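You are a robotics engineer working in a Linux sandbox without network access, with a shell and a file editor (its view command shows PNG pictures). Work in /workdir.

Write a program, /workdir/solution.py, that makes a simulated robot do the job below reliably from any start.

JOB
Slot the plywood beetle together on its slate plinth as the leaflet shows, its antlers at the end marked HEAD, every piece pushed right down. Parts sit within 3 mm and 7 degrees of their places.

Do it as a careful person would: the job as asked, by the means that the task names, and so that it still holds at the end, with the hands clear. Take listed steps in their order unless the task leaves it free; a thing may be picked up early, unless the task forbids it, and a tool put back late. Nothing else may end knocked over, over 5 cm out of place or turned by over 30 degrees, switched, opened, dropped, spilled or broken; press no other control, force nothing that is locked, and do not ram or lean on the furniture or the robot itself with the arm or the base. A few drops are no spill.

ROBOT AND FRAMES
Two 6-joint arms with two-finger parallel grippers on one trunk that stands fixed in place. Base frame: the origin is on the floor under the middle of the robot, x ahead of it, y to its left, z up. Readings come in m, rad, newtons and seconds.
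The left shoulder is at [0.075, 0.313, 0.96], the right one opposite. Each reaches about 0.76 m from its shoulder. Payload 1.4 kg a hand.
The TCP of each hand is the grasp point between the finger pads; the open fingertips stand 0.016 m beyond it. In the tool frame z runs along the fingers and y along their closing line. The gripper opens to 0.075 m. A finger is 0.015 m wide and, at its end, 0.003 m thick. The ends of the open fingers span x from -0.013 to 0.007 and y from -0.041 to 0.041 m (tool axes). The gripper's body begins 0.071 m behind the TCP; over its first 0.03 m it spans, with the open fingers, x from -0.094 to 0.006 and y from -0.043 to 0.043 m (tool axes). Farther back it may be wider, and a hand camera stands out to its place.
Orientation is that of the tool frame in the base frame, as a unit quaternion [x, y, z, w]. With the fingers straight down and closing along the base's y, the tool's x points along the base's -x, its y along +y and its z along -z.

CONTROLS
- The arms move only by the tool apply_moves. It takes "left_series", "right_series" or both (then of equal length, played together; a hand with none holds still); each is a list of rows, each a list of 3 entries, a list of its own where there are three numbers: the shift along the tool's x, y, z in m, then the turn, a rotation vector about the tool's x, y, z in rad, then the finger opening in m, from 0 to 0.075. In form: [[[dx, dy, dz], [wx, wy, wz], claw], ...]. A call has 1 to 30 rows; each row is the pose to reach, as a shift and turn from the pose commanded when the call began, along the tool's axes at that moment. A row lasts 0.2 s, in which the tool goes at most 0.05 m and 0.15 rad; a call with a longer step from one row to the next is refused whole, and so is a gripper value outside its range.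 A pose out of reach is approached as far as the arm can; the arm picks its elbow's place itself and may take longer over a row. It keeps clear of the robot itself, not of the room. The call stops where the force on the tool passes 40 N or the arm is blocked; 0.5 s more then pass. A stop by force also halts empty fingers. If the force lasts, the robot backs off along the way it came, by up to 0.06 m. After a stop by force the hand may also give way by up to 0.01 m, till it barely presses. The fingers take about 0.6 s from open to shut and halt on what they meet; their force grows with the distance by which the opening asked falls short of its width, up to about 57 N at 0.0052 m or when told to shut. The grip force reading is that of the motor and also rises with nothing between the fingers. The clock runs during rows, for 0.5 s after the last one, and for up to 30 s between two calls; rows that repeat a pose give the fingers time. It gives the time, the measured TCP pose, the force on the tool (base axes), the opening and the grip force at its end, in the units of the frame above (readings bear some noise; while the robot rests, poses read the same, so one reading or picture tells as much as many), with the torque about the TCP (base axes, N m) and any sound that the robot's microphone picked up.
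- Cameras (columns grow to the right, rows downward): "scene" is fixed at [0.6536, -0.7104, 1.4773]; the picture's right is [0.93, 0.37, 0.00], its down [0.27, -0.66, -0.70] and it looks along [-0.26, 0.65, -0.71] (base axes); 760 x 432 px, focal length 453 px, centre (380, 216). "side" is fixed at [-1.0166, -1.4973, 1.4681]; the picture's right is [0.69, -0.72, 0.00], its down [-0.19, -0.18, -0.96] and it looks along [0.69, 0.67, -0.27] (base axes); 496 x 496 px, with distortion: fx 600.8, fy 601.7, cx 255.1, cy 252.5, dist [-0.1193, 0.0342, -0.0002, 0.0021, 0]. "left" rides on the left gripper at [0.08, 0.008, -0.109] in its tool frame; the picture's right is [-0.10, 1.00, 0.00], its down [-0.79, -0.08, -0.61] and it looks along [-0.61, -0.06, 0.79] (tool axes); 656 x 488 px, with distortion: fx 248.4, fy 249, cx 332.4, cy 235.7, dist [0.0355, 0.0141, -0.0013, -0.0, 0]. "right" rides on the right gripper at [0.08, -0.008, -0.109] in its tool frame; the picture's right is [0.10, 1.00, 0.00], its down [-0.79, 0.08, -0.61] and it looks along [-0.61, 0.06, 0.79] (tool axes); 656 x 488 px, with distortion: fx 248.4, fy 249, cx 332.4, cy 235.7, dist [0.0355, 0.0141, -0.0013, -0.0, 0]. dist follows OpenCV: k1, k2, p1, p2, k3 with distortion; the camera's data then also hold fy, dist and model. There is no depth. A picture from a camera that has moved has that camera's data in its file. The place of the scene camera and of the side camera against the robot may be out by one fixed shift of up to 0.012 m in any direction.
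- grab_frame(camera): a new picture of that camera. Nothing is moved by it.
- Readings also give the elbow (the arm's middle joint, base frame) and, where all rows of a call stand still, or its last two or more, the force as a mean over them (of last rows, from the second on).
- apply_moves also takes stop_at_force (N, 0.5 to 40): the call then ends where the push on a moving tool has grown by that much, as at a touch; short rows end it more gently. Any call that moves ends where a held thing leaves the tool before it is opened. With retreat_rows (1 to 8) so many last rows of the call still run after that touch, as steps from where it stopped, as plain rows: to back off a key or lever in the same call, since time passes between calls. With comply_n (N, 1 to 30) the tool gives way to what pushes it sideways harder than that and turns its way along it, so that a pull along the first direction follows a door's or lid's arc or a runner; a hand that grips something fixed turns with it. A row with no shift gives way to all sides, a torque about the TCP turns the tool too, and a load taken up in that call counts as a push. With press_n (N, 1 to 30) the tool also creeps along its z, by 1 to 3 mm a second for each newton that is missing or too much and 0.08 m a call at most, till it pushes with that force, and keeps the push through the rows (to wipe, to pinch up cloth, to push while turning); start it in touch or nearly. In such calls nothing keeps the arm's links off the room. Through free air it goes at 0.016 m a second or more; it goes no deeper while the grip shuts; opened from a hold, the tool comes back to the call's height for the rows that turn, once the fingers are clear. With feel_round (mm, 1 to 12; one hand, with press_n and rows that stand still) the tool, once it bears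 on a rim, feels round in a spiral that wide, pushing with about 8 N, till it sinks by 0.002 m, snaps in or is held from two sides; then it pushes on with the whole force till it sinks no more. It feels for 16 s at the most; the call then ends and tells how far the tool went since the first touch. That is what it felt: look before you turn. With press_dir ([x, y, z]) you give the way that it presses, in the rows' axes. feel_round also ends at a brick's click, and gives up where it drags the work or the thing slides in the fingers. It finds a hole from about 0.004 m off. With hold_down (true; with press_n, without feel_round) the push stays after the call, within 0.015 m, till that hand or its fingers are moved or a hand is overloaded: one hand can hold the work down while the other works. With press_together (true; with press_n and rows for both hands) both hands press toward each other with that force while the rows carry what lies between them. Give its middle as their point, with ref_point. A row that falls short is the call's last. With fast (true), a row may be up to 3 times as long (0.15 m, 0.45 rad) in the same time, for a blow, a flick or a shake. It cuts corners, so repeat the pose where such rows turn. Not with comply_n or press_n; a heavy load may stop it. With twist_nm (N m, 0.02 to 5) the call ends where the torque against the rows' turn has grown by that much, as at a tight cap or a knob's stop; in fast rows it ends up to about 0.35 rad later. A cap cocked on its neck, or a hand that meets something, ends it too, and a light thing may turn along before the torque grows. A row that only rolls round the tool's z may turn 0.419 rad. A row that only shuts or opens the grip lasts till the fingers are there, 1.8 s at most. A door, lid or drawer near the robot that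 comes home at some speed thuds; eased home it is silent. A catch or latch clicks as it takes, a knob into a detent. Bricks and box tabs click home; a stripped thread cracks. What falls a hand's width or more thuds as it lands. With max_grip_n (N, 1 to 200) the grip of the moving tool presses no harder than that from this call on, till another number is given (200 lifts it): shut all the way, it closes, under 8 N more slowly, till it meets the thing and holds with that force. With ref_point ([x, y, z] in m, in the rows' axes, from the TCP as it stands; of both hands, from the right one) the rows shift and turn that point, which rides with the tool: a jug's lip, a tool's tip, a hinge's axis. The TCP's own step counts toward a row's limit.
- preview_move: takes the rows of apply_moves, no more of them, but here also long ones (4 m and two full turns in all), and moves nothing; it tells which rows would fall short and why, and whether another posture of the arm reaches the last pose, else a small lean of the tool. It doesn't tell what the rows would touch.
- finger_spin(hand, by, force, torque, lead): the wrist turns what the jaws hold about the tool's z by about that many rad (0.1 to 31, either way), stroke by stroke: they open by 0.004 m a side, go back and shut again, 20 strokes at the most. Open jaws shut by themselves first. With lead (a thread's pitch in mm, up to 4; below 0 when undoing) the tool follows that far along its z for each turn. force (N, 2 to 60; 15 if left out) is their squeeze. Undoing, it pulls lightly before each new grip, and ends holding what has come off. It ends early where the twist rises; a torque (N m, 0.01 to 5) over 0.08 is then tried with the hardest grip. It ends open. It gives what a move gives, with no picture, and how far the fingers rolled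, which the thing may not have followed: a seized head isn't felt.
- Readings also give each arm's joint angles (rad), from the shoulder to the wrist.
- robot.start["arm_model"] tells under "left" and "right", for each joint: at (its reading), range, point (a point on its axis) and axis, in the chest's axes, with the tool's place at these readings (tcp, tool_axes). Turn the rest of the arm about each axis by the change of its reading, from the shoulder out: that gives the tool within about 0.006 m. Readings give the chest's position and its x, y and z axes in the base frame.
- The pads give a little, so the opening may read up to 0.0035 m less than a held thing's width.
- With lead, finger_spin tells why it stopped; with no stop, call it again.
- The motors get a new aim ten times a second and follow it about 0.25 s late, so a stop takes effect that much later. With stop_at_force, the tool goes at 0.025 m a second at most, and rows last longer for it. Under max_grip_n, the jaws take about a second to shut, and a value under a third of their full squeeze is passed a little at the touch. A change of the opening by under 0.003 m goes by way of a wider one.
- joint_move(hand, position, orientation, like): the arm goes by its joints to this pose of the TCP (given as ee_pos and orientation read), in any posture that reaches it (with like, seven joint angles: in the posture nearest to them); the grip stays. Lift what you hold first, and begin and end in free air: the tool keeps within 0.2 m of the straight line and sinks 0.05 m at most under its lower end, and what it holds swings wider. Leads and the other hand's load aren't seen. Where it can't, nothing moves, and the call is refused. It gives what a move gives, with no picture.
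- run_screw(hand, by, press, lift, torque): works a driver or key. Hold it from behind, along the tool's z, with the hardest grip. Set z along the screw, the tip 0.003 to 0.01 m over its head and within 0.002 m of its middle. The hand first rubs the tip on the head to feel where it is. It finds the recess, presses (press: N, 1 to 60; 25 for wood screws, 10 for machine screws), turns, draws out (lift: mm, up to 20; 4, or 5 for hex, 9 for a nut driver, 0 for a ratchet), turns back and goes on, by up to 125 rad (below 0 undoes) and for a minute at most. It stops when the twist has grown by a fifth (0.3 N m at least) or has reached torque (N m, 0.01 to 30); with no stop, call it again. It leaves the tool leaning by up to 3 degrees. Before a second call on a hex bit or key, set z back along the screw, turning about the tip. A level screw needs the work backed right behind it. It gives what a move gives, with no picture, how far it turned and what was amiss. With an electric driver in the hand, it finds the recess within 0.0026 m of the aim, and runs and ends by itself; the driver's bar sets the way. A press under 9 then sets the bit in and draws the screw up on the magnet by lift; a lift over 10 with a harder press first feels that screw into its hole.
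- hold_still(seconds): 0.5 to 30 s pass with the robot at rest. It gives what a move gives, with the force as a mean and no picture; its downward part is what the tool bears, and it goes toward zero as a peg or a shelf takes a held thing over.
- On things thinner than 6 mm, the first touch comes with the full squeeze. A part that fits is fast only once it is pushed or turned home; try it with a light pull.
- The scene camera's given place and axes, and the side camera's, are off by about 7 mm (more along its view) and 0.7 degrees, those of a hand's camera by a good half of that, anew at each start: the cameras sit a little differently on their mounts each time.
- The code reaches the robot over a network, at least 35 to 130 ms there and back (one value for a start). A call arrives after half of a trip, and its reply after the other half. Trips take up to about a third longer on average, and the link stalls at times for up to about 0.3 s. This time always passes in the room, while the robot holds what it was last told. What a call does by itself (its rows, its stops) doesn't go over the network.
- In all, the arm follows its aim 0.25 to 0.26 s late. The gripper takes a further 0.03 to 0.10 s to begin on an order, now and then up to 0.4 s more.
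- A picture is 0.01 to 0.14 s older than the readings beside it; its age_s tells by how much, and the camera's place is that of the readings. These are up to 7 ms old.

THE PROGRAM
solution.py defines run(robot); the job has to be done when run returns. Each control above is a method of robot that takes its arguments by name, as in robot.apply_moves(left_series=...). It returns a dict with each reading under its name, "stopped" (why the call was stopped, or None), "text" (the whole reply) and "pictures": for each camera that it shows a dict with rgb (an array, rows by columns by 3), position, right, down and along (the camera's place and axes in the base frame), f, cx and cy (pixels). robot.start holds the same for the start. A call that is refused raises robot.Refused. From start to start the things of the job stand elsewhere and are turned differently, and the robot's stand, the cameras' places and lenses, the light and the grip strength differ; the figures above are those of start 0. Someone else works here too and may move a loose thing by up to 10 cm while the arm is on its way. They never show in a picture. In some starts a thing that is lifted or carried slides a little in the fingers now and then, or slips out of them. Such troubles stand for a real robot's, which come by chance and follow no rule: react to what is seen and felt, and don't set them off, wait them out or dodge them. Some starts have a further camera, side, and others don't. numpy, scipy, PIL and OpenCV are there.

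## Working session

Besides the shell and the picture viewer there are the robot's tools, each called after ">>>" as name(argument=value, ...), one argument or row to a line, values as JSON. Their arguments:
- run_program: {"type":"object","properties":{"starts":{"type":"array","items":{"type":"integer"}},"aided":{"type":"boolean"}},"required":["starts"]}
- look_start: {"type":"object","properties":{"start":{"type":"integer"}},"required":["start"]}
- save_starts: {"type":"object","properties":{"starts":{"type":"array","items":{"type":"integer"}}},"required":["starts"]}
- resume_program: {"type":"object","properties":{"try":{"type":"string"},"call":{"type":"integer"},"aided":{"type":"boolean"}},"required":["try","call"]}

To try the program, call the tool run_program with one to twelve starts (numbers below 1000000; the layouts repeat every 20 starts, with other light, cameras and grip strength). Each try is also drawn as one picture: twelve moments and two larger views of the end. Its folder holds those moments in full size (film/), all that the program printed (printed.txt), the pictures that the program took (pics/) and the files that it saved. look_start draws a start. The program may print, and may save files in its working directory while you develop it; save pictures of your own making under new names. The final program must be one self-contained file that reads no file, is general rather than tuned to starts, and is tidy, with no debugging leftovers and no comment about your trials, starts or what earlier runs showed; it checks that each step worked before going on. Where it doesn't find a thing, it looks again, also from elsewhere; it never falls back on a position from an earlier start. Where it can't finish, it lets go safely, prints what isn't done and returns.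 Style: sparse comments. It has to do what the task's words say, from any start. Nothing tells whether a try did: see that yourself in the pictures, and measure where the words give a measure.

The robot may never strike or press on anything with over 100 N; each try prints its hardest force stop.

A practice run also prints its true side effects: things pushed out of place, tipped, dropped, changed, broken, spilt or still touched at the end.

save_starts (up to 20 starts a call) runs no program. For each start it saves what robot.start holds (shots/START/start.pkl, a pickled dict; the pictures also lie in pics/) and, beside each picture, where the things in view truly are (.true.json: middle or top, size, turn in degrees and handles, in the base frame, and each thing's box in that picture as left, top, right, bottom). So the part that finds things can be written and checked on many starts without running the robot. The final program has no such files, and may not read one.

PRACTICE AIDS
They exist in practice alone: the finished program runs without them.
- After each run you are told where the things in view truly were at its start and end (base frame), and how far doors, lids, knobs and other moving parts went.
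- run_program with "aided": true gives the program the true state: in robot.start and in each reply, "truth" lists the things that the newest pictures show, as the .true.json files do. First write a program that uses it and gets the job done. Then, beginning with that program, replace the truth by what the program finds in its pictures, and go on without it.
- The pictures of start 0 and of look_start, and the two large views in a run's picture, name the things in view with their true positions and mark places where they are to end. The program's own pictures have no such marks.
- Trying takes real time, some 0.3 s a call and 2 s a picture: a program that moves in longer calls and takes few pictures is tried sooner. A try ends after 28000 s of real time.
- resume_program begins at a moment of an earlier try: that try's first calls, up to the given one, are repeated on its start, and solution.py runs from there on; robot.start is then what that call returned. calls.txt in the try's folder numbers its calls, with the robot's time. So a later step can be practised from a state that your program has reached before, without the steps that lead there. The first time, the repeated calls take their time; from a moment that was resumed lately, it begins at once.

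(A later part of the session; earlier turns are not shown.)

>>> run_program(
  starts=[120,140,141,161,152,172],
  aided=true,
)

```text
start 120: the program ran to its end; ended at 147 s after 84 calls; force stops 2, the hardest at 40 N; side effects: none; picture: runs/022_start120/film.png
truly, at the start (base frame, m): slate plinth middle [0.522, 0.025, 0.746], turned -163.0 degrees; leg arch middle [0.435, -0.225, 0.774], turned -90.0 degrees; leg arch middle [0.505, -0.225, 0.774], turned -90.0 degrees; leg arch middle [0.575, -0.225, 0.774], turned -90.0 degrees; beetle spine middle [0.65, -0.28, 0.778], turned -90.0 degrees; antlers middle [0.655, 0.37, 0.78], turned -90.0 degrees; head piece middle [0.46, 0.37, 0.765], turned -90.0 degrees; neck shield middle [0.59, 0.37, 0.768], turned -90.0 degrees; middle rib middle [0.435, 0.25, 0.769], turned -90.0 degrees; large rib middle [0.545, 0.25, 0.774], turned -90.0 degrees; large rib middle [0.6, 0.25, 0.774], turned -90.0 degrees; large rib middle [0.655, 0.25, 0.774], turned -90.0 degrees; middle rib middle [0.49, 0.25, 0.769], turned -90.0 degrees; tail rib middle [0.525, 0.37, 0.765], turned -90.0 degrees; wing case middle [0.505, -0.36, 0.769], turned -90.0 degrees; wing case middle [0.575, -0.36, 0.769], turned -90.0 degrees
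truly, at the end (base frame, m): slate plinth middle [0.522, 0.025, 0.746], turned -163.0 degrees; leg arch middle [0.435, -0.225, 0.774], turned -90.0 degrees; leg arch middle [0.505, -0.225, 0.774], turned -90.0 degrees; leg arch middle [0.575, -0.225, 0.774], turned -90.0 degrees; beetle spine middle [0.495, -0.489, 0.763], turned -111.0 degrees; antlers middle [0.481, 0.561, 0.743], turned -39.0 degrees; head piece middle [0.46, 0.37, 0.765], turned -90.0 degrees; neck shield middle [0.59, 0.37, 0.768], turned -90.0 degrees; middle rib middle [0.435, 0.25, 0.769], turned -90.0 degrees; large rib middle [0.545, 0.25, 0.774], turned -90.0 degrees; large rib middle [0.6, 0.25, 0.774], turned -90.0 degrees; large rib middle [0.709, 0.253, 0.766], turned -105.0 degrees; middle rib middle [0.49, 0.25, 0.769], turned -90.0 degrees; tail rib middle [0.525, 0.37, 0.765], turned -90.0 degrees; wing case middle [0.506, -0.359, 0.769], turned -90.0 degrees; wing case middle [0.575, -0.36, 0.769], turned -90.0 degrees

start 140: the program ran to its end; ended at 137 s after 76 calls; force stops 0; side effects: none; picture: runs/022_start140/film.png
truly, at the start (base frame, m): slate plinth middle [0.522, 0.025, 0.746], turned -163.0 degrees; leg arch middle [0.435, -0.225, 0.774], turned -90.0 degrees; leg arch middle [0.505, -0.225, 0.774], turned -90.0 degrees; leg arch middle [0.575, -0.225, 0.774], turned -90.0 degrees; beetle spine middle [0.65, -0.28, 0.778], turned -90.0 degrees; antlers middle [0.655, 0.37, 0.78], turned -90.0 degrees; head piece middle [0.46, 0.37, 0.765], turned -90.0 degrees; neck shield middle [0.59, 0.37, 0.768], turned -90.0 degrees; middle rib middle [0.435, 0.25, 0.769], turned -90.0 degrees; large rib middle [0.545, 0.25, 0.774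], turned -90.0 degrees; large rib middle [0.6, 0.25, 0.774], turned -90.0 degrees; large rib middle [0.655, 0.25, 0.774], turned -90.0 degrees; middle rib middle [0.49, 0.25, 0.769], turned -90.0 degrees; tail rib middle [0.525, 0.37, 0.765], turned -90.0 degrees; wing case middle [0.505, -0.36, 0.769], turned -90.0 degrees; wing case middle [0.575, -0.36, 0.769], turned -90.0 degrees
truly, at the end (base frame, m): slate plinth middle [0.522, 0.025, 0.746], turned -163.0 degrees; leg arch middle [0.435, -0.225, 0.774], turned -90.0 degrees; leg arch middle [0.505, -0.225, 0.774], turned -90.0 degrees; leg arch middle [0.575, -0.225, 0.774], turned -90.0 degrees; beetle spine middle [0.707, -0.28, 0.769], turned -86.0 degrees; antlers middle [0.596, 0.583, 0.743], turned -108.0 degrees; head piece middle [0.46, 0.37, 0.765], turned -90.0 degrees; neck shield middle [0.59, 0.37, 0.768], turned -90.0 degrees; middle rib middle [0.435, 0.25, 0.769], turned -90.0 degrees; large rib middle [0.545, 0.25, 0.774], turned -90.0 degrees; large rib middle [0.6, 0.25, 0.774], turned -90.0 degrees; large rib middle [0.706, 0.252, 0.767], turned -102.0 degrees; middle rib middle [0.49, 0.25, 0.769], turned -90.0 degrees; tail rib middle [0.525, 0.37, 0.765], turned -90.0 degrees; wing case middle [0.505, -0.36, 0.769], turned -90.0 degrees; wing case middle [0.575, -0.36, 0.769], turned -90.0 degrees

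start 141: the program ran to its end; ended at 130 s after 71 calls; force stops 0; side effects: shipping crate is still touched; picture: runs/022_start141/film.png
truly, at the start (base frame, m): slate plinth middle [0.534, -0.021, 0.746], turned 101.0 degrees; leg arch middle [0.435, -0.275, 0.774], turned -90.0 degrees; leg arch middle [0.505, -0.275, 0.774], turned -90.0 degrees; leg arch middle [0.575, -0.275, 0.774], turned -90.0 degrees; beetle spine middle [0.65, -0.33, 0.778], turned -90.0 degrees; antlers middle [0.655, 0.32, 0.78], turned -90.0 degrees; head piece middle [0.46, 0.32, 0.765], turned -90.0 degrees; neck shield middle [0.59, 0.32, 0.768], turned -90.0 degrees; middle rib middle [0.435, 0.2, 0.769], turned -90.0 degrees; large rib middle [0.545, 0.2, 0.774], turned -90.0 degrees; large rib middle [0.6, 0.2, 0.774], turned -90.0 degrees; large rib middle [0.655, 0.2, 0.774], turned -90.0 degrees; middle rib middle [0.49, 0.2, 0.769], turned -90.0 degrees; tail rib middle [0.525, 0.32, 0.765], turned -90.0 degrees; wing case middle [0.505, -0.41, 0.769], turned -90.0 degrees; wing case middle [0.575, -0.41, 0.769], turned -90.0 degrees
truly, at the end (base frame, m): slate plinth middle [0.534, -0.021, 0.746], turned 101.0 degrees; leg arch middle [0.435, -0.275, 0.774], turned -90.0 degrees; leg arch middle [0.505, -0.275, 0.774], turned -90.0 degrees; leg arch middle [0.575, -0.275, 0.774], turned -90.0 degrees; beetle spine middle [0.709, -0.33, 0.767], turned -86.0 degrees; antlers middle [0.677, 0.533, 0.743], turned -112.0 degrees; head piece middle [0.46, 0.32, 0.765], turned -90.0 degrees; neck shield middle [0.59, 0.32, 0.769], turned -90.0 degrees; middle rib middle [0.435, 0.2, 0.769], turned -90.0 degrees; large rib middle [0.545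, 0.2, 0.774], turned -90.0 degrees; large rib middle [0.6, 0.2, 0.774], turned -90.0 degrees; large rib middle [0.539, 0.439, 0.743], turned -50.0 degrees; middle rib middle [0.49, 0.2, 0.769], turned -90.0 degrees; tail rib middle [0.525, 0.32, 0.765], turned -90.0 degrees; wing case middle [0.505, -0.41, 0.769], turned -90.0 degrees; wing case middle [0.575, -0.41, 0.769], turned -90.0 degrees

start 161: the program ran to its end; ended at 141 s after 67 calls; force stops 0; side effects: none; picture: runs/022_start161/film.png
truly, at the start (base frame, m): slate plinth middle [0.534, -0.021, 0.746], turned 101.0 degrees; leg arch middle [0.435, -0.275, 0.774], turned -90.0 degrees; leg arch middle [0.505, -0.275, 0.774], turned -90.0 degrees; leg arch middle [0.575, -0.275, 0.774], turned -90.0 degrees; beetle spine middle [0.65, -0.33, 0.778], turned -90.0 degrees; antlers middle [0.655, 0.32, 0.78], turned -90.0 degrees; head piece middle [0.46, 0.32, 0.765], turned -90.0 degrees; neck shield middle [0.59, 0.32, 0.768], turned -90.0 degrees; middle rib middle [0.435, 0.2, 0.769], turned -90.0 degrees; large rib middle [0.545, 0.2, 0.774], turned -90.0 degrees; large rib middle [0.6, 0.2, 0.774], turned -90.0 degrees; large rib middle [0.655, 0.2, 0.774], turned -90.0 degrees; middle rib middle [0.49, 0.2, 0.769], turned -90.0 degrees; tail rib middle [0.525, 0.32, 0.765], turned -90.0 degrees; wing case middle [0.505, -0.41, 0.769], turned -90.0 degrees; wing case middle [0.575, -0.41, 0.769], turned -90.0 degrees
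truly, at the end (base frame, m): slate plinth middle [0.534, -0.021, 0.746], turned 101.0 degrees; leg arch middle [0.435, -0.275, 0.774], turned -90.0 degrees; leg arch middle [0.505, -0.275, 0.774], turned -90.0 degrees; leg arch middle [0.575, -0.275, 0.774], turned -90.0 degrees; beetle spine middle [0.551, -0.526, 0.763], turned -80.0 degrees; antlers middle [0.656, 0.32, 0.78], turned -90.0 degrees; head piece middle [0.46, 0.32, 0.765], turned -90.0 degrees; neck shield middle [0.59, 0.319, 0.768], turned -91.0 degrees; middle rib middle [0.435, 0.2, 0.769], turned -90.0 degrees; large rib middle [0.545, 0.2, 0.774], turned -90.0 degrees; large rib middle [0.6, 0.2, 0.774], turned -90.0 degrees; large rib middle [0.556, 0.448, 0.743], turned -56.0 degrees; middle rib middle [0.49, 0.2, 0.769], turned -90.0 degrees; tail rib middle [0.525, 0.32, 0.765], turned -90.0 degrees; wing case middle [0.505, -0.41, 0.769], turned -90.0 degrees; wing case middle [0.574, -0.408, 0.769], turned -90.0 degrees

start 152: the program ran to its end; ended at 95 s after 43 calls; force stops 0; side effects: none; picture: runs/022_start152/film.png
truly, at the start (base frame, m): slate plinth middle [0.548, 0.075, 0.746], turned -99.0 degrees; leg arch middle [0.435, -0.175, 0.774], turned -90.0 degrees; leg arch middle [0.505, -0.175, 0.774], turned -90.0 degrees; leg arch middle [0.575, -0.175, 0.774], turned -90.0 degrees; beetle spine middle [0.65, -0.23, 0.778], turned -90.0 degrees; antlers middle [0.655, 0.42, 0.78], turned -90.0 degrees; head piece middle [0.46, 0.42, 0.765], turned -90.0 degrees; neck shield middle [0.59, 0.42, 0.768], turned -90.0 degrees; middle rib middle [0.435, 0.3, 0.769], turned -90.0 degrees; large rib middle [0.545, 0.3, 0.774], turned -90.0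 degrees; large rib middle [0.6, 0.3, 0.774], turned -90.0 degrees; large rib middle [0.655, 0.3, 0.774], turned -90.0 degrees; middle rib middle [0.49, 0.3, 0.769], turned -90.0 degrees; tail rib middle [0.525, 0.42, 0.765], turned -90.0 degrees; wing case middle [0.505, -0.31, 0.769], turned -90.0 degrees; wing case middle [0.575, -0.31, 0.769], turned -90.0 degrees
truly, at the end (base frame, m): slate plinth middle [0.548, 0.075, 0.746], turned -99.0 degrees; leg arch middle [0.435, -0.175, 0.774], turned -90.0 degrees; leg arch middle [0.505, -0.175, 0.774], turned -90.0 degrees; leg arch middle [0.575, -0.175, 0.774], turned -90.0 degrees; beetle spine middle [0.65, -0.23, 0.778], turned -90.0 degrees; antlers middle [0.651, 0.42, 0.781], turned -90.0 degrees; head piece middle [0.46, 0.42, 0.765], turned -90.0 degrees; neck shield middle [0.59, 0.42, 0.769], turned -90.0 degrees; middle rib middle [0.435, 0.3, 0.769], turned -90.0 degrees; large rib middle [0.545, 0.3, 0.774], turned -90.0 degrees; large rib middle [0.6, 0.3, 0.774], turned -90.0 degrees; large rib middle [0.443, 0.522, 0.743], turned -98.0 degrees; middle rib middle [0.49, 0.3, 0.769], turned -90.0 degrees; tail rib middle [0.525, 0.42, 0.765], turned -90.0 degrees; wing case middle [0.505, -0.31, 0.769], turned -90.0 degrees; wing case middle [0.575, -0.31, 0.769], turned -90.0 degrees

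start 172: the program ran to its end; ended at 155 s after 81 calls; force stops 0; side effects: none; picture: runs/022_start172/film.png
truly, at the start (base frame, m): slate plinth middle [0.548, 0.075, 0.746], turned -99.0 degrees; leg arch middle [0.435, -0.175, 0.774], turned -90.0 degrees; leg arch middle [0.505, -0.175, 0.774], turned -90.0 degrees; leg arch middle [0.575, -0.175, 0.774], turned -90.0 degrees; beetle spine middle [0.65, -0.23, 0.778], turned -90.0 degrees; antlers middle [0.655, 0.42, 0.78], turned -90.0 degrees; head piece middle [0.46, 0.42, 0.765], turned -90.0 degrees; neck shield middle [0.59, 0.42, 0.768], turned -90.0 degrees; middle rib middle [0.435, 0.3, 0.769], turned -90.0 degrees; large rib middle [0.545, 0.3, 0.774], turned -90.0 degrees; large rib middle [0.6, 0.3, 0.774], turned -90.0 degrees; large rib middle [0.655, 0.3, 0.774], turned -90.0 degrees; middle rib middle [0.49, 0.3, 0.769], turned -90.0 degrees; tail rib middle [0.525, 0.42, 0.765], turned -90.0 degrees; wing case middle [0.505, -0.31, 0.769], turned -90.0 degrees; wing case middle [0.575, -0.31, 0.769], turned -90.0 degrees
truly, at the end (base frame, m): slate plinth middle [0.548, 0.075, 0.746], turned -99.0 degrees; leg arch middle [0.435, -0.175, 0.774], turned -90.0 degrees; leg arch middle [0.505, -0.175, 0.774], turned -90.0 degrees; leg arch middle [0.575, -0.175, 0.774], turned -90.0 degrees; beetle spine middle [0.717, -0.229, 0.745], turned -90.0 degrees; antlers middle [0.752, 0.42, 0.743], turned -98.0 degrees; head piece middle [0.46, 0.42, 0.765], turned -90.0 degrees; neck shield middle [0.59, 0.42, 0.768], turned -90.0 degrees; middle rib middle [0.435, 0.3, 0.769], turned -90.0 degrees; large rib middle [0.545, 0.3, 0.774], turned -90.0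 degrees; large rib middle [0.6, 0.3, 0.774], turned -90.0 degrees; large rib middle [0.698, 0.292, 0.766], turned -92.0 degrees; middle rib middle [0.49, 0.3, 0.769], turned -90.0 degrees; tail rib middle [0.525, 0.42, 0.765], turned -90.0 degrees; wing case middle [0.505, -0.31, 0.769], turned -90.0 degrees; wing case middle [0.575, -0.31, 0.769], turned -90.0 degrees
```

```bash
cd /workdir; for d in runs/022*; do echo $d; grep -E '=====|coax|RESULT|gripped|END|!!|no pick' $d/log.txt | cut -c6-120; done
```

```text
runs/022_start120
===== spine 3 cost 14.6 lean 18 tilt 6 overlap 16 [-10.    0.   57.3]
gripped [-7. -9. -2.] 10
coax 0.9 0.0 behind 4.2 up -5.8 0.007 [-4.9 -1.4  1.4]
coax 1.4 0.0 behind 3.6 up -5.2 0.007 [-2.8  0.4  2.6]
coax 1.8 0.0 behind 3.5 up -5.5 0.007 [-4.6  0.9  3.3]
coax 2.3 0.0 behind 3.5 up -6.0 0.007 [-17.9   0.    1.8]
coax 2.7 0.0 behind 3.4 up -5.8 0.0067 [-10.1   0.9   3.8]
coax 3.1 0.0 behind 3.4 up -5.0 0.0067 [7.  1.4 3.1]
coax 3.5 0.0 behind 3.6 up -5.3 0.0067 [-3.4  0.8  3.2]
coax 3.9 0.0 behind 3.7 up -5.2 0.0067 [-10.8   0.8   2.8]
coax 4.4 0.0 behind 3.5 up -4.4 0.0067 [8.1 1.6 4. ]
coax 4.8 0.0 behind 3.5 up -4.5 0.0064 [-6.7  0.7  2.9]
coax 5.2 0.0 behind 3.6 up -4.6 0.0064 [-4.1  1.7  3.1]
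coax 5.6 0.0 behind 4.0 up -4.8 0.0064 [-5.7 -0.1  2.6]
coax 6.1 0.0 behind 3.9 up -4.6 0.0064 [-2.4  1.   3.2]
coax 6.6 0.0 behind 3.9 up -4.4 0.0064 [-16.3   0.    1.2]
RESULT slip [-1.4  0.9  0.4] 12 risen 2.3
!! apply_moves 43 stopped in row 6 (right hand): the force on the tool passed its limit at 40 N (the readings are f
!! apply_moves 46 stopped in row 5 (right hand): the force on the tool passed its limit at 40 N (the readings are f
RESULT carried [0.2 5.3 0.4] 16 0.0053
===== large rib 3 cost 15.3 lean 18 tilt 12 overlap 20 [-8.   0.  47.4]
gripped [ 1.7 -9.5 -2.9] 13
coax 0.9 0.0 behind 6.4 up -0.3 0.0059 [ 7.5 -0.4  5.2]
coax 1.7 0.0 behind 3.7 up 0.5 0.0081 [-9.5 -0.1 -0.6]
coax 2.1 0.0 behind 4.0 up 0.5 0.0084 [-16.4   0.5  -3. ]
coax 2.6 0.0 behind 3.5 up 1.3 0.0084 [ 6.7 -1.8  0.3]
coax 3.0 0.0 behind 3.8 up 1.1 0.0084 [-9.9  0.1 -2. ]
coax 3.5 0.0 behind 3.5 up 1.2 0.0087 [-7.  -1.5 -2.5]
coax 3.9 0.0 behind 3.0 up 1.7 0.0084 [-1.2 -0.9 -1.2]
coax 4.2 0.8 behind 3.3 up 7.4 0.0084 [-10.   -0.2  -2.4]
coax 4.6 0.8 behind 3.0 up 8.7 0.0084 [-5.3 -0.8 -3.3]
!! apply_moves 65 stopped in row 3 (left hand): the held thing left the tool; the commanded pose is now the measure
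END Slipped(<lib.Hand object at 0x7fb598e52a50>)
===== antlers 3 cost 16.0 lean 18 tilt 6 overlap 24 [28.4  0.  55.3]
gripped [ 2.6 -8.5 -2.2] 8
coax 0.9 0.0 behind 3.4 up -3.5 0.0092 [2.  1.3 2.1]
coax 1.3 0.0 behind 3.0 up -3.6 0.0092 [-3.  -0.8 -0.6]
coax 1.7 0.0 behind 3.0 up -3.4 0.0095 [5.1 0.3 0.7]
coax 2.0 0.8 behind 3.4 up 0.1 0.0092 [-11.7  -1.8  -2.6]
coax 2.4 0.8 behind 2.8 up 4.6 0.0095 [-7.2 -0.2 -2.3]
coax 2.8 1.6 behind -15.7 up 24.3 0.0053 [ 8.4  1.2 -2.4]
RESULT slip [ 13.1   0.1 -19.9] 29 risen 36.9
RESULT carried [ 14.9   1.6 -19.4] 28 0.0048
runs/022_start140
===== spine 7 cost 14.6 lean 18 tilt 6 overlap 16 [-10.    0.   57.3]
gripped [ -7.2 -16.   -2.8] 8
coax 2.1 0.0 behind 3.6 up -7.1 0.0091 [-3.4 -0.1  1.2]
coax 2.5 0.0 behind 2.8 up -7.2 0.0091 [-7.5  0.6  1.1]
coax 2.9 0.8 behind 3.0 up -6.4 0.0091 [-16.1   0.1  -2.7]
coax 3.2 0.8 behind 2.5 up -4.3 0.0091 [ 6.5  1.4 -1.8]
coax 3.5 1.6 behind 2.4 up -2.8 0.0091 [ 1.4  0.9 -3. ]
coax 3.8 2.4 behind 2.0 up 1.1 0.0094 [-7.9  0.7 -3.9]
!! apply_moves 32 stopped in row 3 (right hand): the held thing left the tool; the commanded pose is now the measur
END Slipped(<lib.Hand object at 0x7fc6a0a55950>)
===== large rib 7 cost 14.6 lean 18 tilt 12 overlap 20 [-8.   0.  47.4]
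gripped [  2.2 -12.9  -1.7] 9
coax 2.1 0.0 behind 3.8 up -1.1 0.0091 [-5.5  0.5  2.1]
coax 2.6 0.0 behind 3.5 up -1.3 0.0091 [-19.1  -0.5  -1.8]
coax 3.0 0.0 behind 3.4 up -1.1 0.0091 [-21.6   0.2  -2.8]
coax 3.4 0.0 behind 2.6 up 0.2 0.0091 [14.7 -2.5 -2.1]
coax 3.7 0.8 behind 2.9 up 1.5 0.0091 [-6.6 -1.5 -3.4]
coax 4.0 1.6 behind 2.0 up 6.9 0.0094 [-3.7 -1.1 -2.7]
!! apply_moves 46 stopped in row 3 (left hand): the held thing left the tool; the commanded pose is now the measure
END Slipped(<lib.Hand object at 0x7fc6a0c56a50>)
===== antlers 7 cost 16.1 lean 18 tilt 6 overlap 24 [28.4  0.  55.3]
gripped [  4.9 -12.3  -0.7] 11
coax 2.1 0.0 behind 5.5 up -6.4 0.007 [-4.1 -1.3  2.3]
coax 2.8 0.0 behind 4.9 up -5.8 0.007 [ 4.4 -1.2  2.1]
coax 3.3 0.0 behind 5.0 up -5.4 0.007 [-15.6  -1.1  -1.7]
coax 3.9 0.0 behind 3.9 up -4.1 0.0078 [ 4.5 -1.   0.7]
coax 4.4 0.0 behind 3.8 up -4.4 0.0078 [-2.1  0.3  1.2]
coax 4.9 0.0 behind 3.9 up -4.3 0.0078 [-11.2   0.7  -2.4]
coax 5.3 0.0 behind 3.7 up -4.0 0.0078 [-5.1  1.3  0. ]
coax 5.8 0.0 behind 3.7 up -4.0 0.0078 [-15.3   0.4  -1.7]
!! apply_moves 64 stopped in row 3 (left hand): the arm was blocked; the commanded pose is now the measured one sto
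coax 6.2 0.0 behind 6.8 up -5.5 0.007 [ 0.7  0.  -0.2]
coax 7.0 0.0 behind 3.2 up -3.9 0.0081 [-13.5   0.5  -0.3]
!! apply_moves 66 stopped in row 3 (left hand): the arm was blocked; the commanded pose is now the measured one sto
coax 7.4 0.0 behind 6.9 up -5.5 0.007 [-0.5  0.3 -1.7]
!! apply_moves 67 stopped in row 3 (left hand): the arm was blocked; the commanded pose is now the measured one sto
coax 8.3 0.0 behind 6.3 up -4.9 0.0075 [10.2  0.4 -1.5]
coax 9.0 0.0 behind 1.9 up -3.5 0.0086 [-25.6   0.1  -2.2]
!! apply_moves 69 stopped in row 3 (left hand): the arm was blocked; the commanded pose is now the measured one sto
coax 9.2 0.8 behind 8.7 up -4.2 0.0057 [13.  -0.2  0.9]
!! apply_moves 71 stopped in row 3 (left hand): the arm was blocked; the commanded pose is now the measured one sto
RESULT slip [ 2.2 -0.2  1.5] 16 risen 3.6
RESULT carried [4.6 2.3 2.5] 15 0.0052
runs/022_start141
===== spine 7 cost 14.6 lean 18 tilt 0 overlap 24 [10.  0. 54.]
gripped [-4.7 -8.5  1.9] 8
coax 2.1 0.0 behind 3.1 up -3.8 0.0093 [-2.6 -0.5  1.9]
coax 2.5 0.0 behind 2.1 up -4.3 0.0093 [-15.8  -1.6   0.9]
coax 2.7 0.8 behind 2.3 up -4.2 0.009 [-20.5  -1.1  -3.8]
coax 3.0 1.6 behind 1.6 up -2.6 0.0093 [ 5.2  0.1 -3.8]
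coax 3.2 2.4 behind 1.7 up -2.0 0.009 [ 0.2 -0.1 -4.9]
coax 3.4 3.2 behind 1.5 up -1.7 0.009 [-4.6 -0.9 -5.8]
coax 3.6 4.0 behind 1.6 up -0.9 0.009 [-4.7 -0.5 -5.2]
coax 3.8 4.8 behind 0.4 up 6.6 0.0093 [ 2.8  0.6 -5.3]
!! apply_moves 34 stopped in row 3 (right hand): the held thing left the tool; the commanded pose is now the measur
END Slipped(<lib.Hand object at 0x7f98224dd950>)
===== large rib 7 cost 11.7 lean 15 tilt 24 overlap 24 [-20.1   0.   40.3]
gripped [ 9.8 -8.9  4.3] 9
coax 2.1 0.0 behind 3.4 up -4.6 0.0081 [ 9.3 -0.6  2.4]
coax 2.5 0.0 behind 2.8 up -3.6 0.0081 [-4.3 -1.5 -1. ]
coax 2.9 0.8 behind 3.7 up 0.2 0.0081 [-14.3   0.4  -3.7]
coax 3.3 0.8 behind 2.6 up 4.4 0.0078 [ 1.7 -1.9 -2.5]
coax 3.6 1.6 behind 2.1 up 7.7 0.0081 [-6.5 -0.6 -4. ]
coax 3.9 2.4 behind -31.2 up 42.3 0.0055 [-8.3  0.1 -2.1]
RESULT slip [  9.5  -1.4 -23.3] 25 risen 50.5
RESULT carried [ 12.2  -2.9 -26.8] 24 0.0049
===== antlers 7 cost 11.9 lean 15 tilt -18 overlap 20 [-25.1   0.   58.6]
gripped [ 6.  -9.8  4.7] 9
coax 2.1 0.0 behind 4.5 up -4.5 0.0072 [-6.6  0.1  0.6]
coax 2.6 0.0 behind 4.7 up -3.4 0.0075 [-15.2  -0.9  -2.5]
coax 3.2 0.0 behind 3.3 up -3.1 0.0075 [11.1 -1.  -1.4]
coax 3.6 0.0 behind 2.5 up -1.3 0.0075 [16.6  0.6  0.7]
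coax 3.9 0.8 behind 2.7 up 2.7 0.0075 [14.6  0.1 -0.7]
coax 4.2 1.6 behind -37.8 up 42.6 0.0058 [13.3  0.6  0.7]
RESULT slip [ 2.1 -1.6 -4.1] 25 risen 51.4
RESULT carried [10.6 -3.5 -5.4] 25 0.0052
!! apply_moves 71 None heard: thud
runs/022_start152
===== large rib 7 cost 15.3 lean 18 tilt -12 overlap 20 [ 8.   0.  47.4]
gripped [-10.9  18.4  -8.1] 9
coax 2.1 0.0 behind 3.1 up -0.9 0.008 [ 4.8 -1.  -0.1]
coax 2.5 0.0 behind 1.9 up -0.4 0.0084 [-10.7  -0.2   0.6]
coax 2.7 0.8 behind 1.2 up 0.6 0.008 [-8.1 -0.2 -3.7]
coax 2.8 1.6 behind 1.4 up 1.6 0.0084 [13.2 -0.8 -2.7]
coax 3.0 2.4 behind 1.6 up 2.0 0.0084 [ 4.9 -0.3 -2.3]
coax 3.2 3.2 behind 1.2 up 10.7 0.0084 [14.2  0.5 -2.8]
coax 3.2 4.0 behind -33.7 up 58.3 0.0057 [-1.2  0.5 -1.4]
RESULT slip [ 10.8   0.3 -16.7] 28 risen 59.3
RESULT carried [  4.   -2.9 -17.9] 27 0.0049
===== antlers 7 cost 21.8 lean 21 tilt -6 overlap 24 [31.7  0.  53. ]
no pick
runs/022_start161
===== spine 3 cost 14.8 lean 18 tilt 12 overlap 24 [-14.5   0.   49.1]
gripped [ -5.7 -12.7  -1.1] 10
coax 0.9 0.0 behind 1.7 up -8.2 0.0084 [-6.2  0.2  0.9]
coax 1.1 0.8 behind 1.5 up -7.6 0.008 [ 1.3 -1.1 -1.4]
coax 1.3 1.6 behind 2.6 up -7.2 0.007 [ 8.7 -1.8 -1.1]
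coax 1.6 2.4 behind 2.7 up -6.6 0.0066 [ 2.5 -0.6 -3.5]
coax 1.9 3.2 behind 2.5 up -6.4 0.0063 [-7.9 -1.  -3.2]
coax 2.2 4.0 behind 2.8 up -5.6 0.0063 [-0.4 -0.1 -5.5]
coax 2.5 4.8 behind 2.8 up -4.7 0.0059 [ 3.5 -0.7 -5.3]
coax 2.9 5.6 behind 1.6 up -2.8 0.0077 [-6.3  0.2 -7. ]
coax 3.1 6.4 behind -43.3 up 55.2 0.0056 [19.1 -1.1 -1.6]
RESULT slip [ 15.    3.3 -23.7] 33 risen 68.4
RESULT carried [  9.3   6.9 -23.8] 32 0.0049
===== large rib 3 cost 10.9 lean 15 tilt 6 overlap 24 [-10.9   0.   46.1]
gripped [-0.8 -9.1  3.8] 10
coax 0.9 0.0 behind -1.5 up -7.5 0.0073 [-9.4  0.8 -0.7]
coax 0.7 0.8 behind 0.7 up -6.9 0.007 [18.4 -0.7 -1.4]
coax 0.8 1.6 behind 1.4 up -3.7 0.007 [-6.1 -0.1 -3.4]
coax 1.0 2.4 behind 1.6 up 1.6 0.007 [14.5 -0.4 -1.8]
coax 1.2 3.2 behind 0.6 up 14.0 0.0073 [-8.3  0.2 -2.8]
coax 1.2 4.0 behind -21.3 up 47.0 0.0056 [10.1 -1.  -0.4]
RESULT slip [ 10.8   1.3 -29.1] 23 risen 51.9
RESULT carried [ 27.2   1.4 -23.6] 24 0.0049
===== antlers 3 cost 14.0 lean 15 tilt 12 overlap 36 [21.9  0.  41.5]
no pick
runs/022_start172
===== spine 3 cost 15.6 lean 18 tilt 0 overlap 24 [10.  0. 54.]
gripped [-10.7  -2.8  -1.2] 9
coax 0.9 0.0 behind 3.6 up -4.5 0.0083 [3.  0.1 3. ]
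coax 1.3 0.0 behind 3.3 up -5.0 0.0083 [-12.1  -0.7   2.5]
coax 1.7 0.0 behind 4.3 up -5.0 0.0067 [0.8 0.8 3.2]
coax 2.2 0.0 behind 4.4 up -4.9 0.0067 [-11.6  -0.3   1.8]
coax 2.8 0.0 behind 4.6 up -4.7 0.0067 [-15.1   0.2   2.5]
coax 3.3 0.0 behind 4.6 up -4.2 0.0064 [-7.5  0.6  3. ]
coax 3.9 0.0 behind 4.7 up -4.0 0.0061 [9.8 0.3 2.2]
coax 4.4 0.0 behind 4.9 up -3.7 0.0061 [8.6 0.  1.3]
coax 5.0 0.0 behind 4.5 up -2.8 0.0061 [12.2  0.4 -0.4]
coax 5.6 0.0 behind 2.3 up -2.9 0.0083 [-9.   0.8 -1.6]
coax 5.8 0.8 behind 2.3 up -1.8 0.0086 [-7.1  0.7 -3.5]
coax 6.1 1.6 behind -0.8 up 4.7 0.0106 [ 6.9  0.1 -3.6]
!! apply_moves 39 stopped in row 3 (right hand): the held thing left the tool; the commanded pose is now the measur
END Slipped(<lib.Hand object at 0x7f6fbc6c1950>)
===== large rib 3 cost 19.2 lean 21 tilt -12 overlap 20 [ 8.   0.  47.4]
gripped [-8.8 -2.7 -1. ] 13
coax 0.9 0.0 behind 5.0 up -2.7 0.007 [-2.6 -0.7  4.1]
coax 1.5 0.0 behind 4.2 up -2.0 0.0067 [-12.3  -0.9   0.6]
coax 2.0 0.0 behind 4.6 up -1.6 0.0067 [ 4.6 -0.6  0.3]
coax 2.6 0.0 behind 4.6 up -1.3 0.0064 [-8.2 -1.3 -0.8]
coax 3.1 0.0 behind 4.6 up -0.6 0.0061 [-7.8 -0.2 -1.5]
coax 3.7 0.0 behind 4.9 up -0.5 0.0061 [-3.8  1.   0.6]
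coax 4.2 0.0 behind 3.3 up 0.2 0.008 [-17.5  -0.9  -2. ]
coax 4.6 0.0 behind 2.9 up 1.1 0.008 [ 0.9 -0.5 -1.4]
coax 5.0 0.8 behind 3.1 up 2.8 0.008 [-1.2 -1.3 -3.4]
coax 5.4 0.8 behind 2.0 up 7.2 0.0083 [-3.4 -0.8 -2.6]
coax 5.6 1.6 behind -33.0 up 40.4 0.0077 [-0.3  0.1 -2.7]
!! apply_moves 58 stopped in row 1 (left hand): the held thing left the tool; the commanded pose is now the measure
END Slipped(<lib.Hand object at 0x7f6fbc8dea50>)
===== antlers 3 cost 21.9 lean 21 tilt -6 overlap 24 [31.7  0.  53. ]
gripped [-6.3 -3.4 -0.5] 13
coax 0.9 0.0 behind 6.8 up -3.7 0.0064 [-2.1 -0.6  3.2]
coax 1.7 0.0 behind 6.7 up -4.1 0.0064 [-8.7 -0.8  2.5]
coax 2.5 0.0 behind 6.3 up -3.2 0.0061 [ 6.4 -0.3  1.4]
coax 3.3 0.0 behind 6.1 up -2.8 0.0061 [-5.9 -0.5  0. ]
coax 4.0 0.0 behind 6.4 up -2.2 0.0061 [-3.1 -0.4  2. ]
coax 4.8 0.0 behind 3.8 up -0.5 0.0086 [ 6.1 -0.5 -1.2]
coax 5.2 0.0 behind 0.7 up 0.1 0.0109 [-21.3  -0.5  -1.9]
coax 5.3 0.8 behind 0.3 up 3.1 0.0109 [-17.7  -0.2  -3.4]
coax 5.4 1.6 behind -0.9 up 5.8 0.0115 [-1.3  0.7 -3.2]
coax 5.3 2.4 behind -1.5 up 7.9 0.0122 [ 0.4  0.1 -3.8]
!! apply_moves 79 stopped in row 3 (left hand): the held thing left the tool; the commanded pose is now the measure
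coax 5.1 3.2 behind -31.7 up 47.9 0.0048 [-7.5  0.6  0.7]
END Slipped(<lib.Hand object at 0x7f6fbc8dea50>)
```

```bash
cd /workdir; ls; ls src dev; wc -l src/*.py dev/*.py; ls runs | tail -30
```

```text
dev
pics
runs
shots
solution.py
src
start0
dev:
__pycache__
ba.py
c1.py
c10.py
c11.py
c12.py
c2.py
c3.py
c4.py
c5.py
c6.py
c7.py
c8.py
c9.py
d1.py
d2.py
d3.py
driver.py
e1.py
e2.py
e3.py
e4.py
e5.py
ed.py
eng.py
flatposes.pkl
geo.py
kin0.py
lg
lib.py
log.txt
mot0.py
mot1.py
mot2.py
ov.py
p1.py
rackposes.pkl
shapes.py
sm
survey.pkl
survey2.pkl
sv.py
t1.py
t2.py
t3.py
t4.py
t5.py
t6.py
t7.py
t8.py
t9.py
toy.py
toyx.py
vw.py
x1.py

src:
a_base.py
b_solid.py
c_view.py
d_chain.py
e_kit.py
f_belief.py
g_hand.py
h_scene.py
i_plan.py
j_skill.py
k_fitting.py
m_job.py
    69 src/a_base.py
    63 src/b_solid.py
   158 src/c_view.py
    79 src/d_chain.py
   136 src/e_kit.py
   153 src/f_belief.py
   256 src/g_hand.py
   152 src/h_scene.py
   330 src/i_plan.py
   222 src/j_skill.py
   153 src/k_fitting.py
    37 src/m_job.py
    48 dev/ba.py
    20 dev/c1.py
    38 dev/c10.py
    23 dev/c11.py
    18 dev/c12.py
     8 dev/c2.py
    14 dev/c3.py
     4 dev/c4.py
    12 dev/c5.py
    18 dev/c6.py
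    27 dev/c7.py
    38 dev/c8.py
    21 dev/c9.py
     7 dev/d1.py
    15 dev/d2.py
    14 dev/d3.py
    14 dev/driver.py
    20 dev/e1.py
     6 dev/e2.py
    10 dev/e3.py
     5 dev/e4.py
    16 dev/e5.py
     4 dev/ed.py
    46 dev/eng.py
    12 dev/geo.py
    31 dev/kin0.py
    71 dev/lib.py
    38 dev/mot0.py
    60 dev/mot1.py
    41 dev/mot2.py
     6 dev/ov.py
    15 dev/p1.py
    63 dev/shapes.py
    24 dev/sv.py
    22 dev/t1.py
     7 dev/t2.py
    36 dev/t3.py
    15 dev/t4.py
    17 dev/t5.py
    50 dev/t6.py
    11 dev/t7.py
    11 dev/t8.py
    11 dev/t9.py
    55 dev/toy.py
     4 dev/toyx.py
    35 dev/vw.py
    25 dev/x1.py
  2914 total
015_start63
016_start62
017_start51
018_start54
019_start60
019_start61
019_start67
019_start68
019_start72
019_start76
019_start79
019_start83
020_start103
020_start104
020_start80
020_start87
020_start88
020_start92
021_start100
021_start107
021_start116
021_start121
021_start132
021_start139
022_start120
022_start140
022_start141
022_start152
022_start161
022_start172
```

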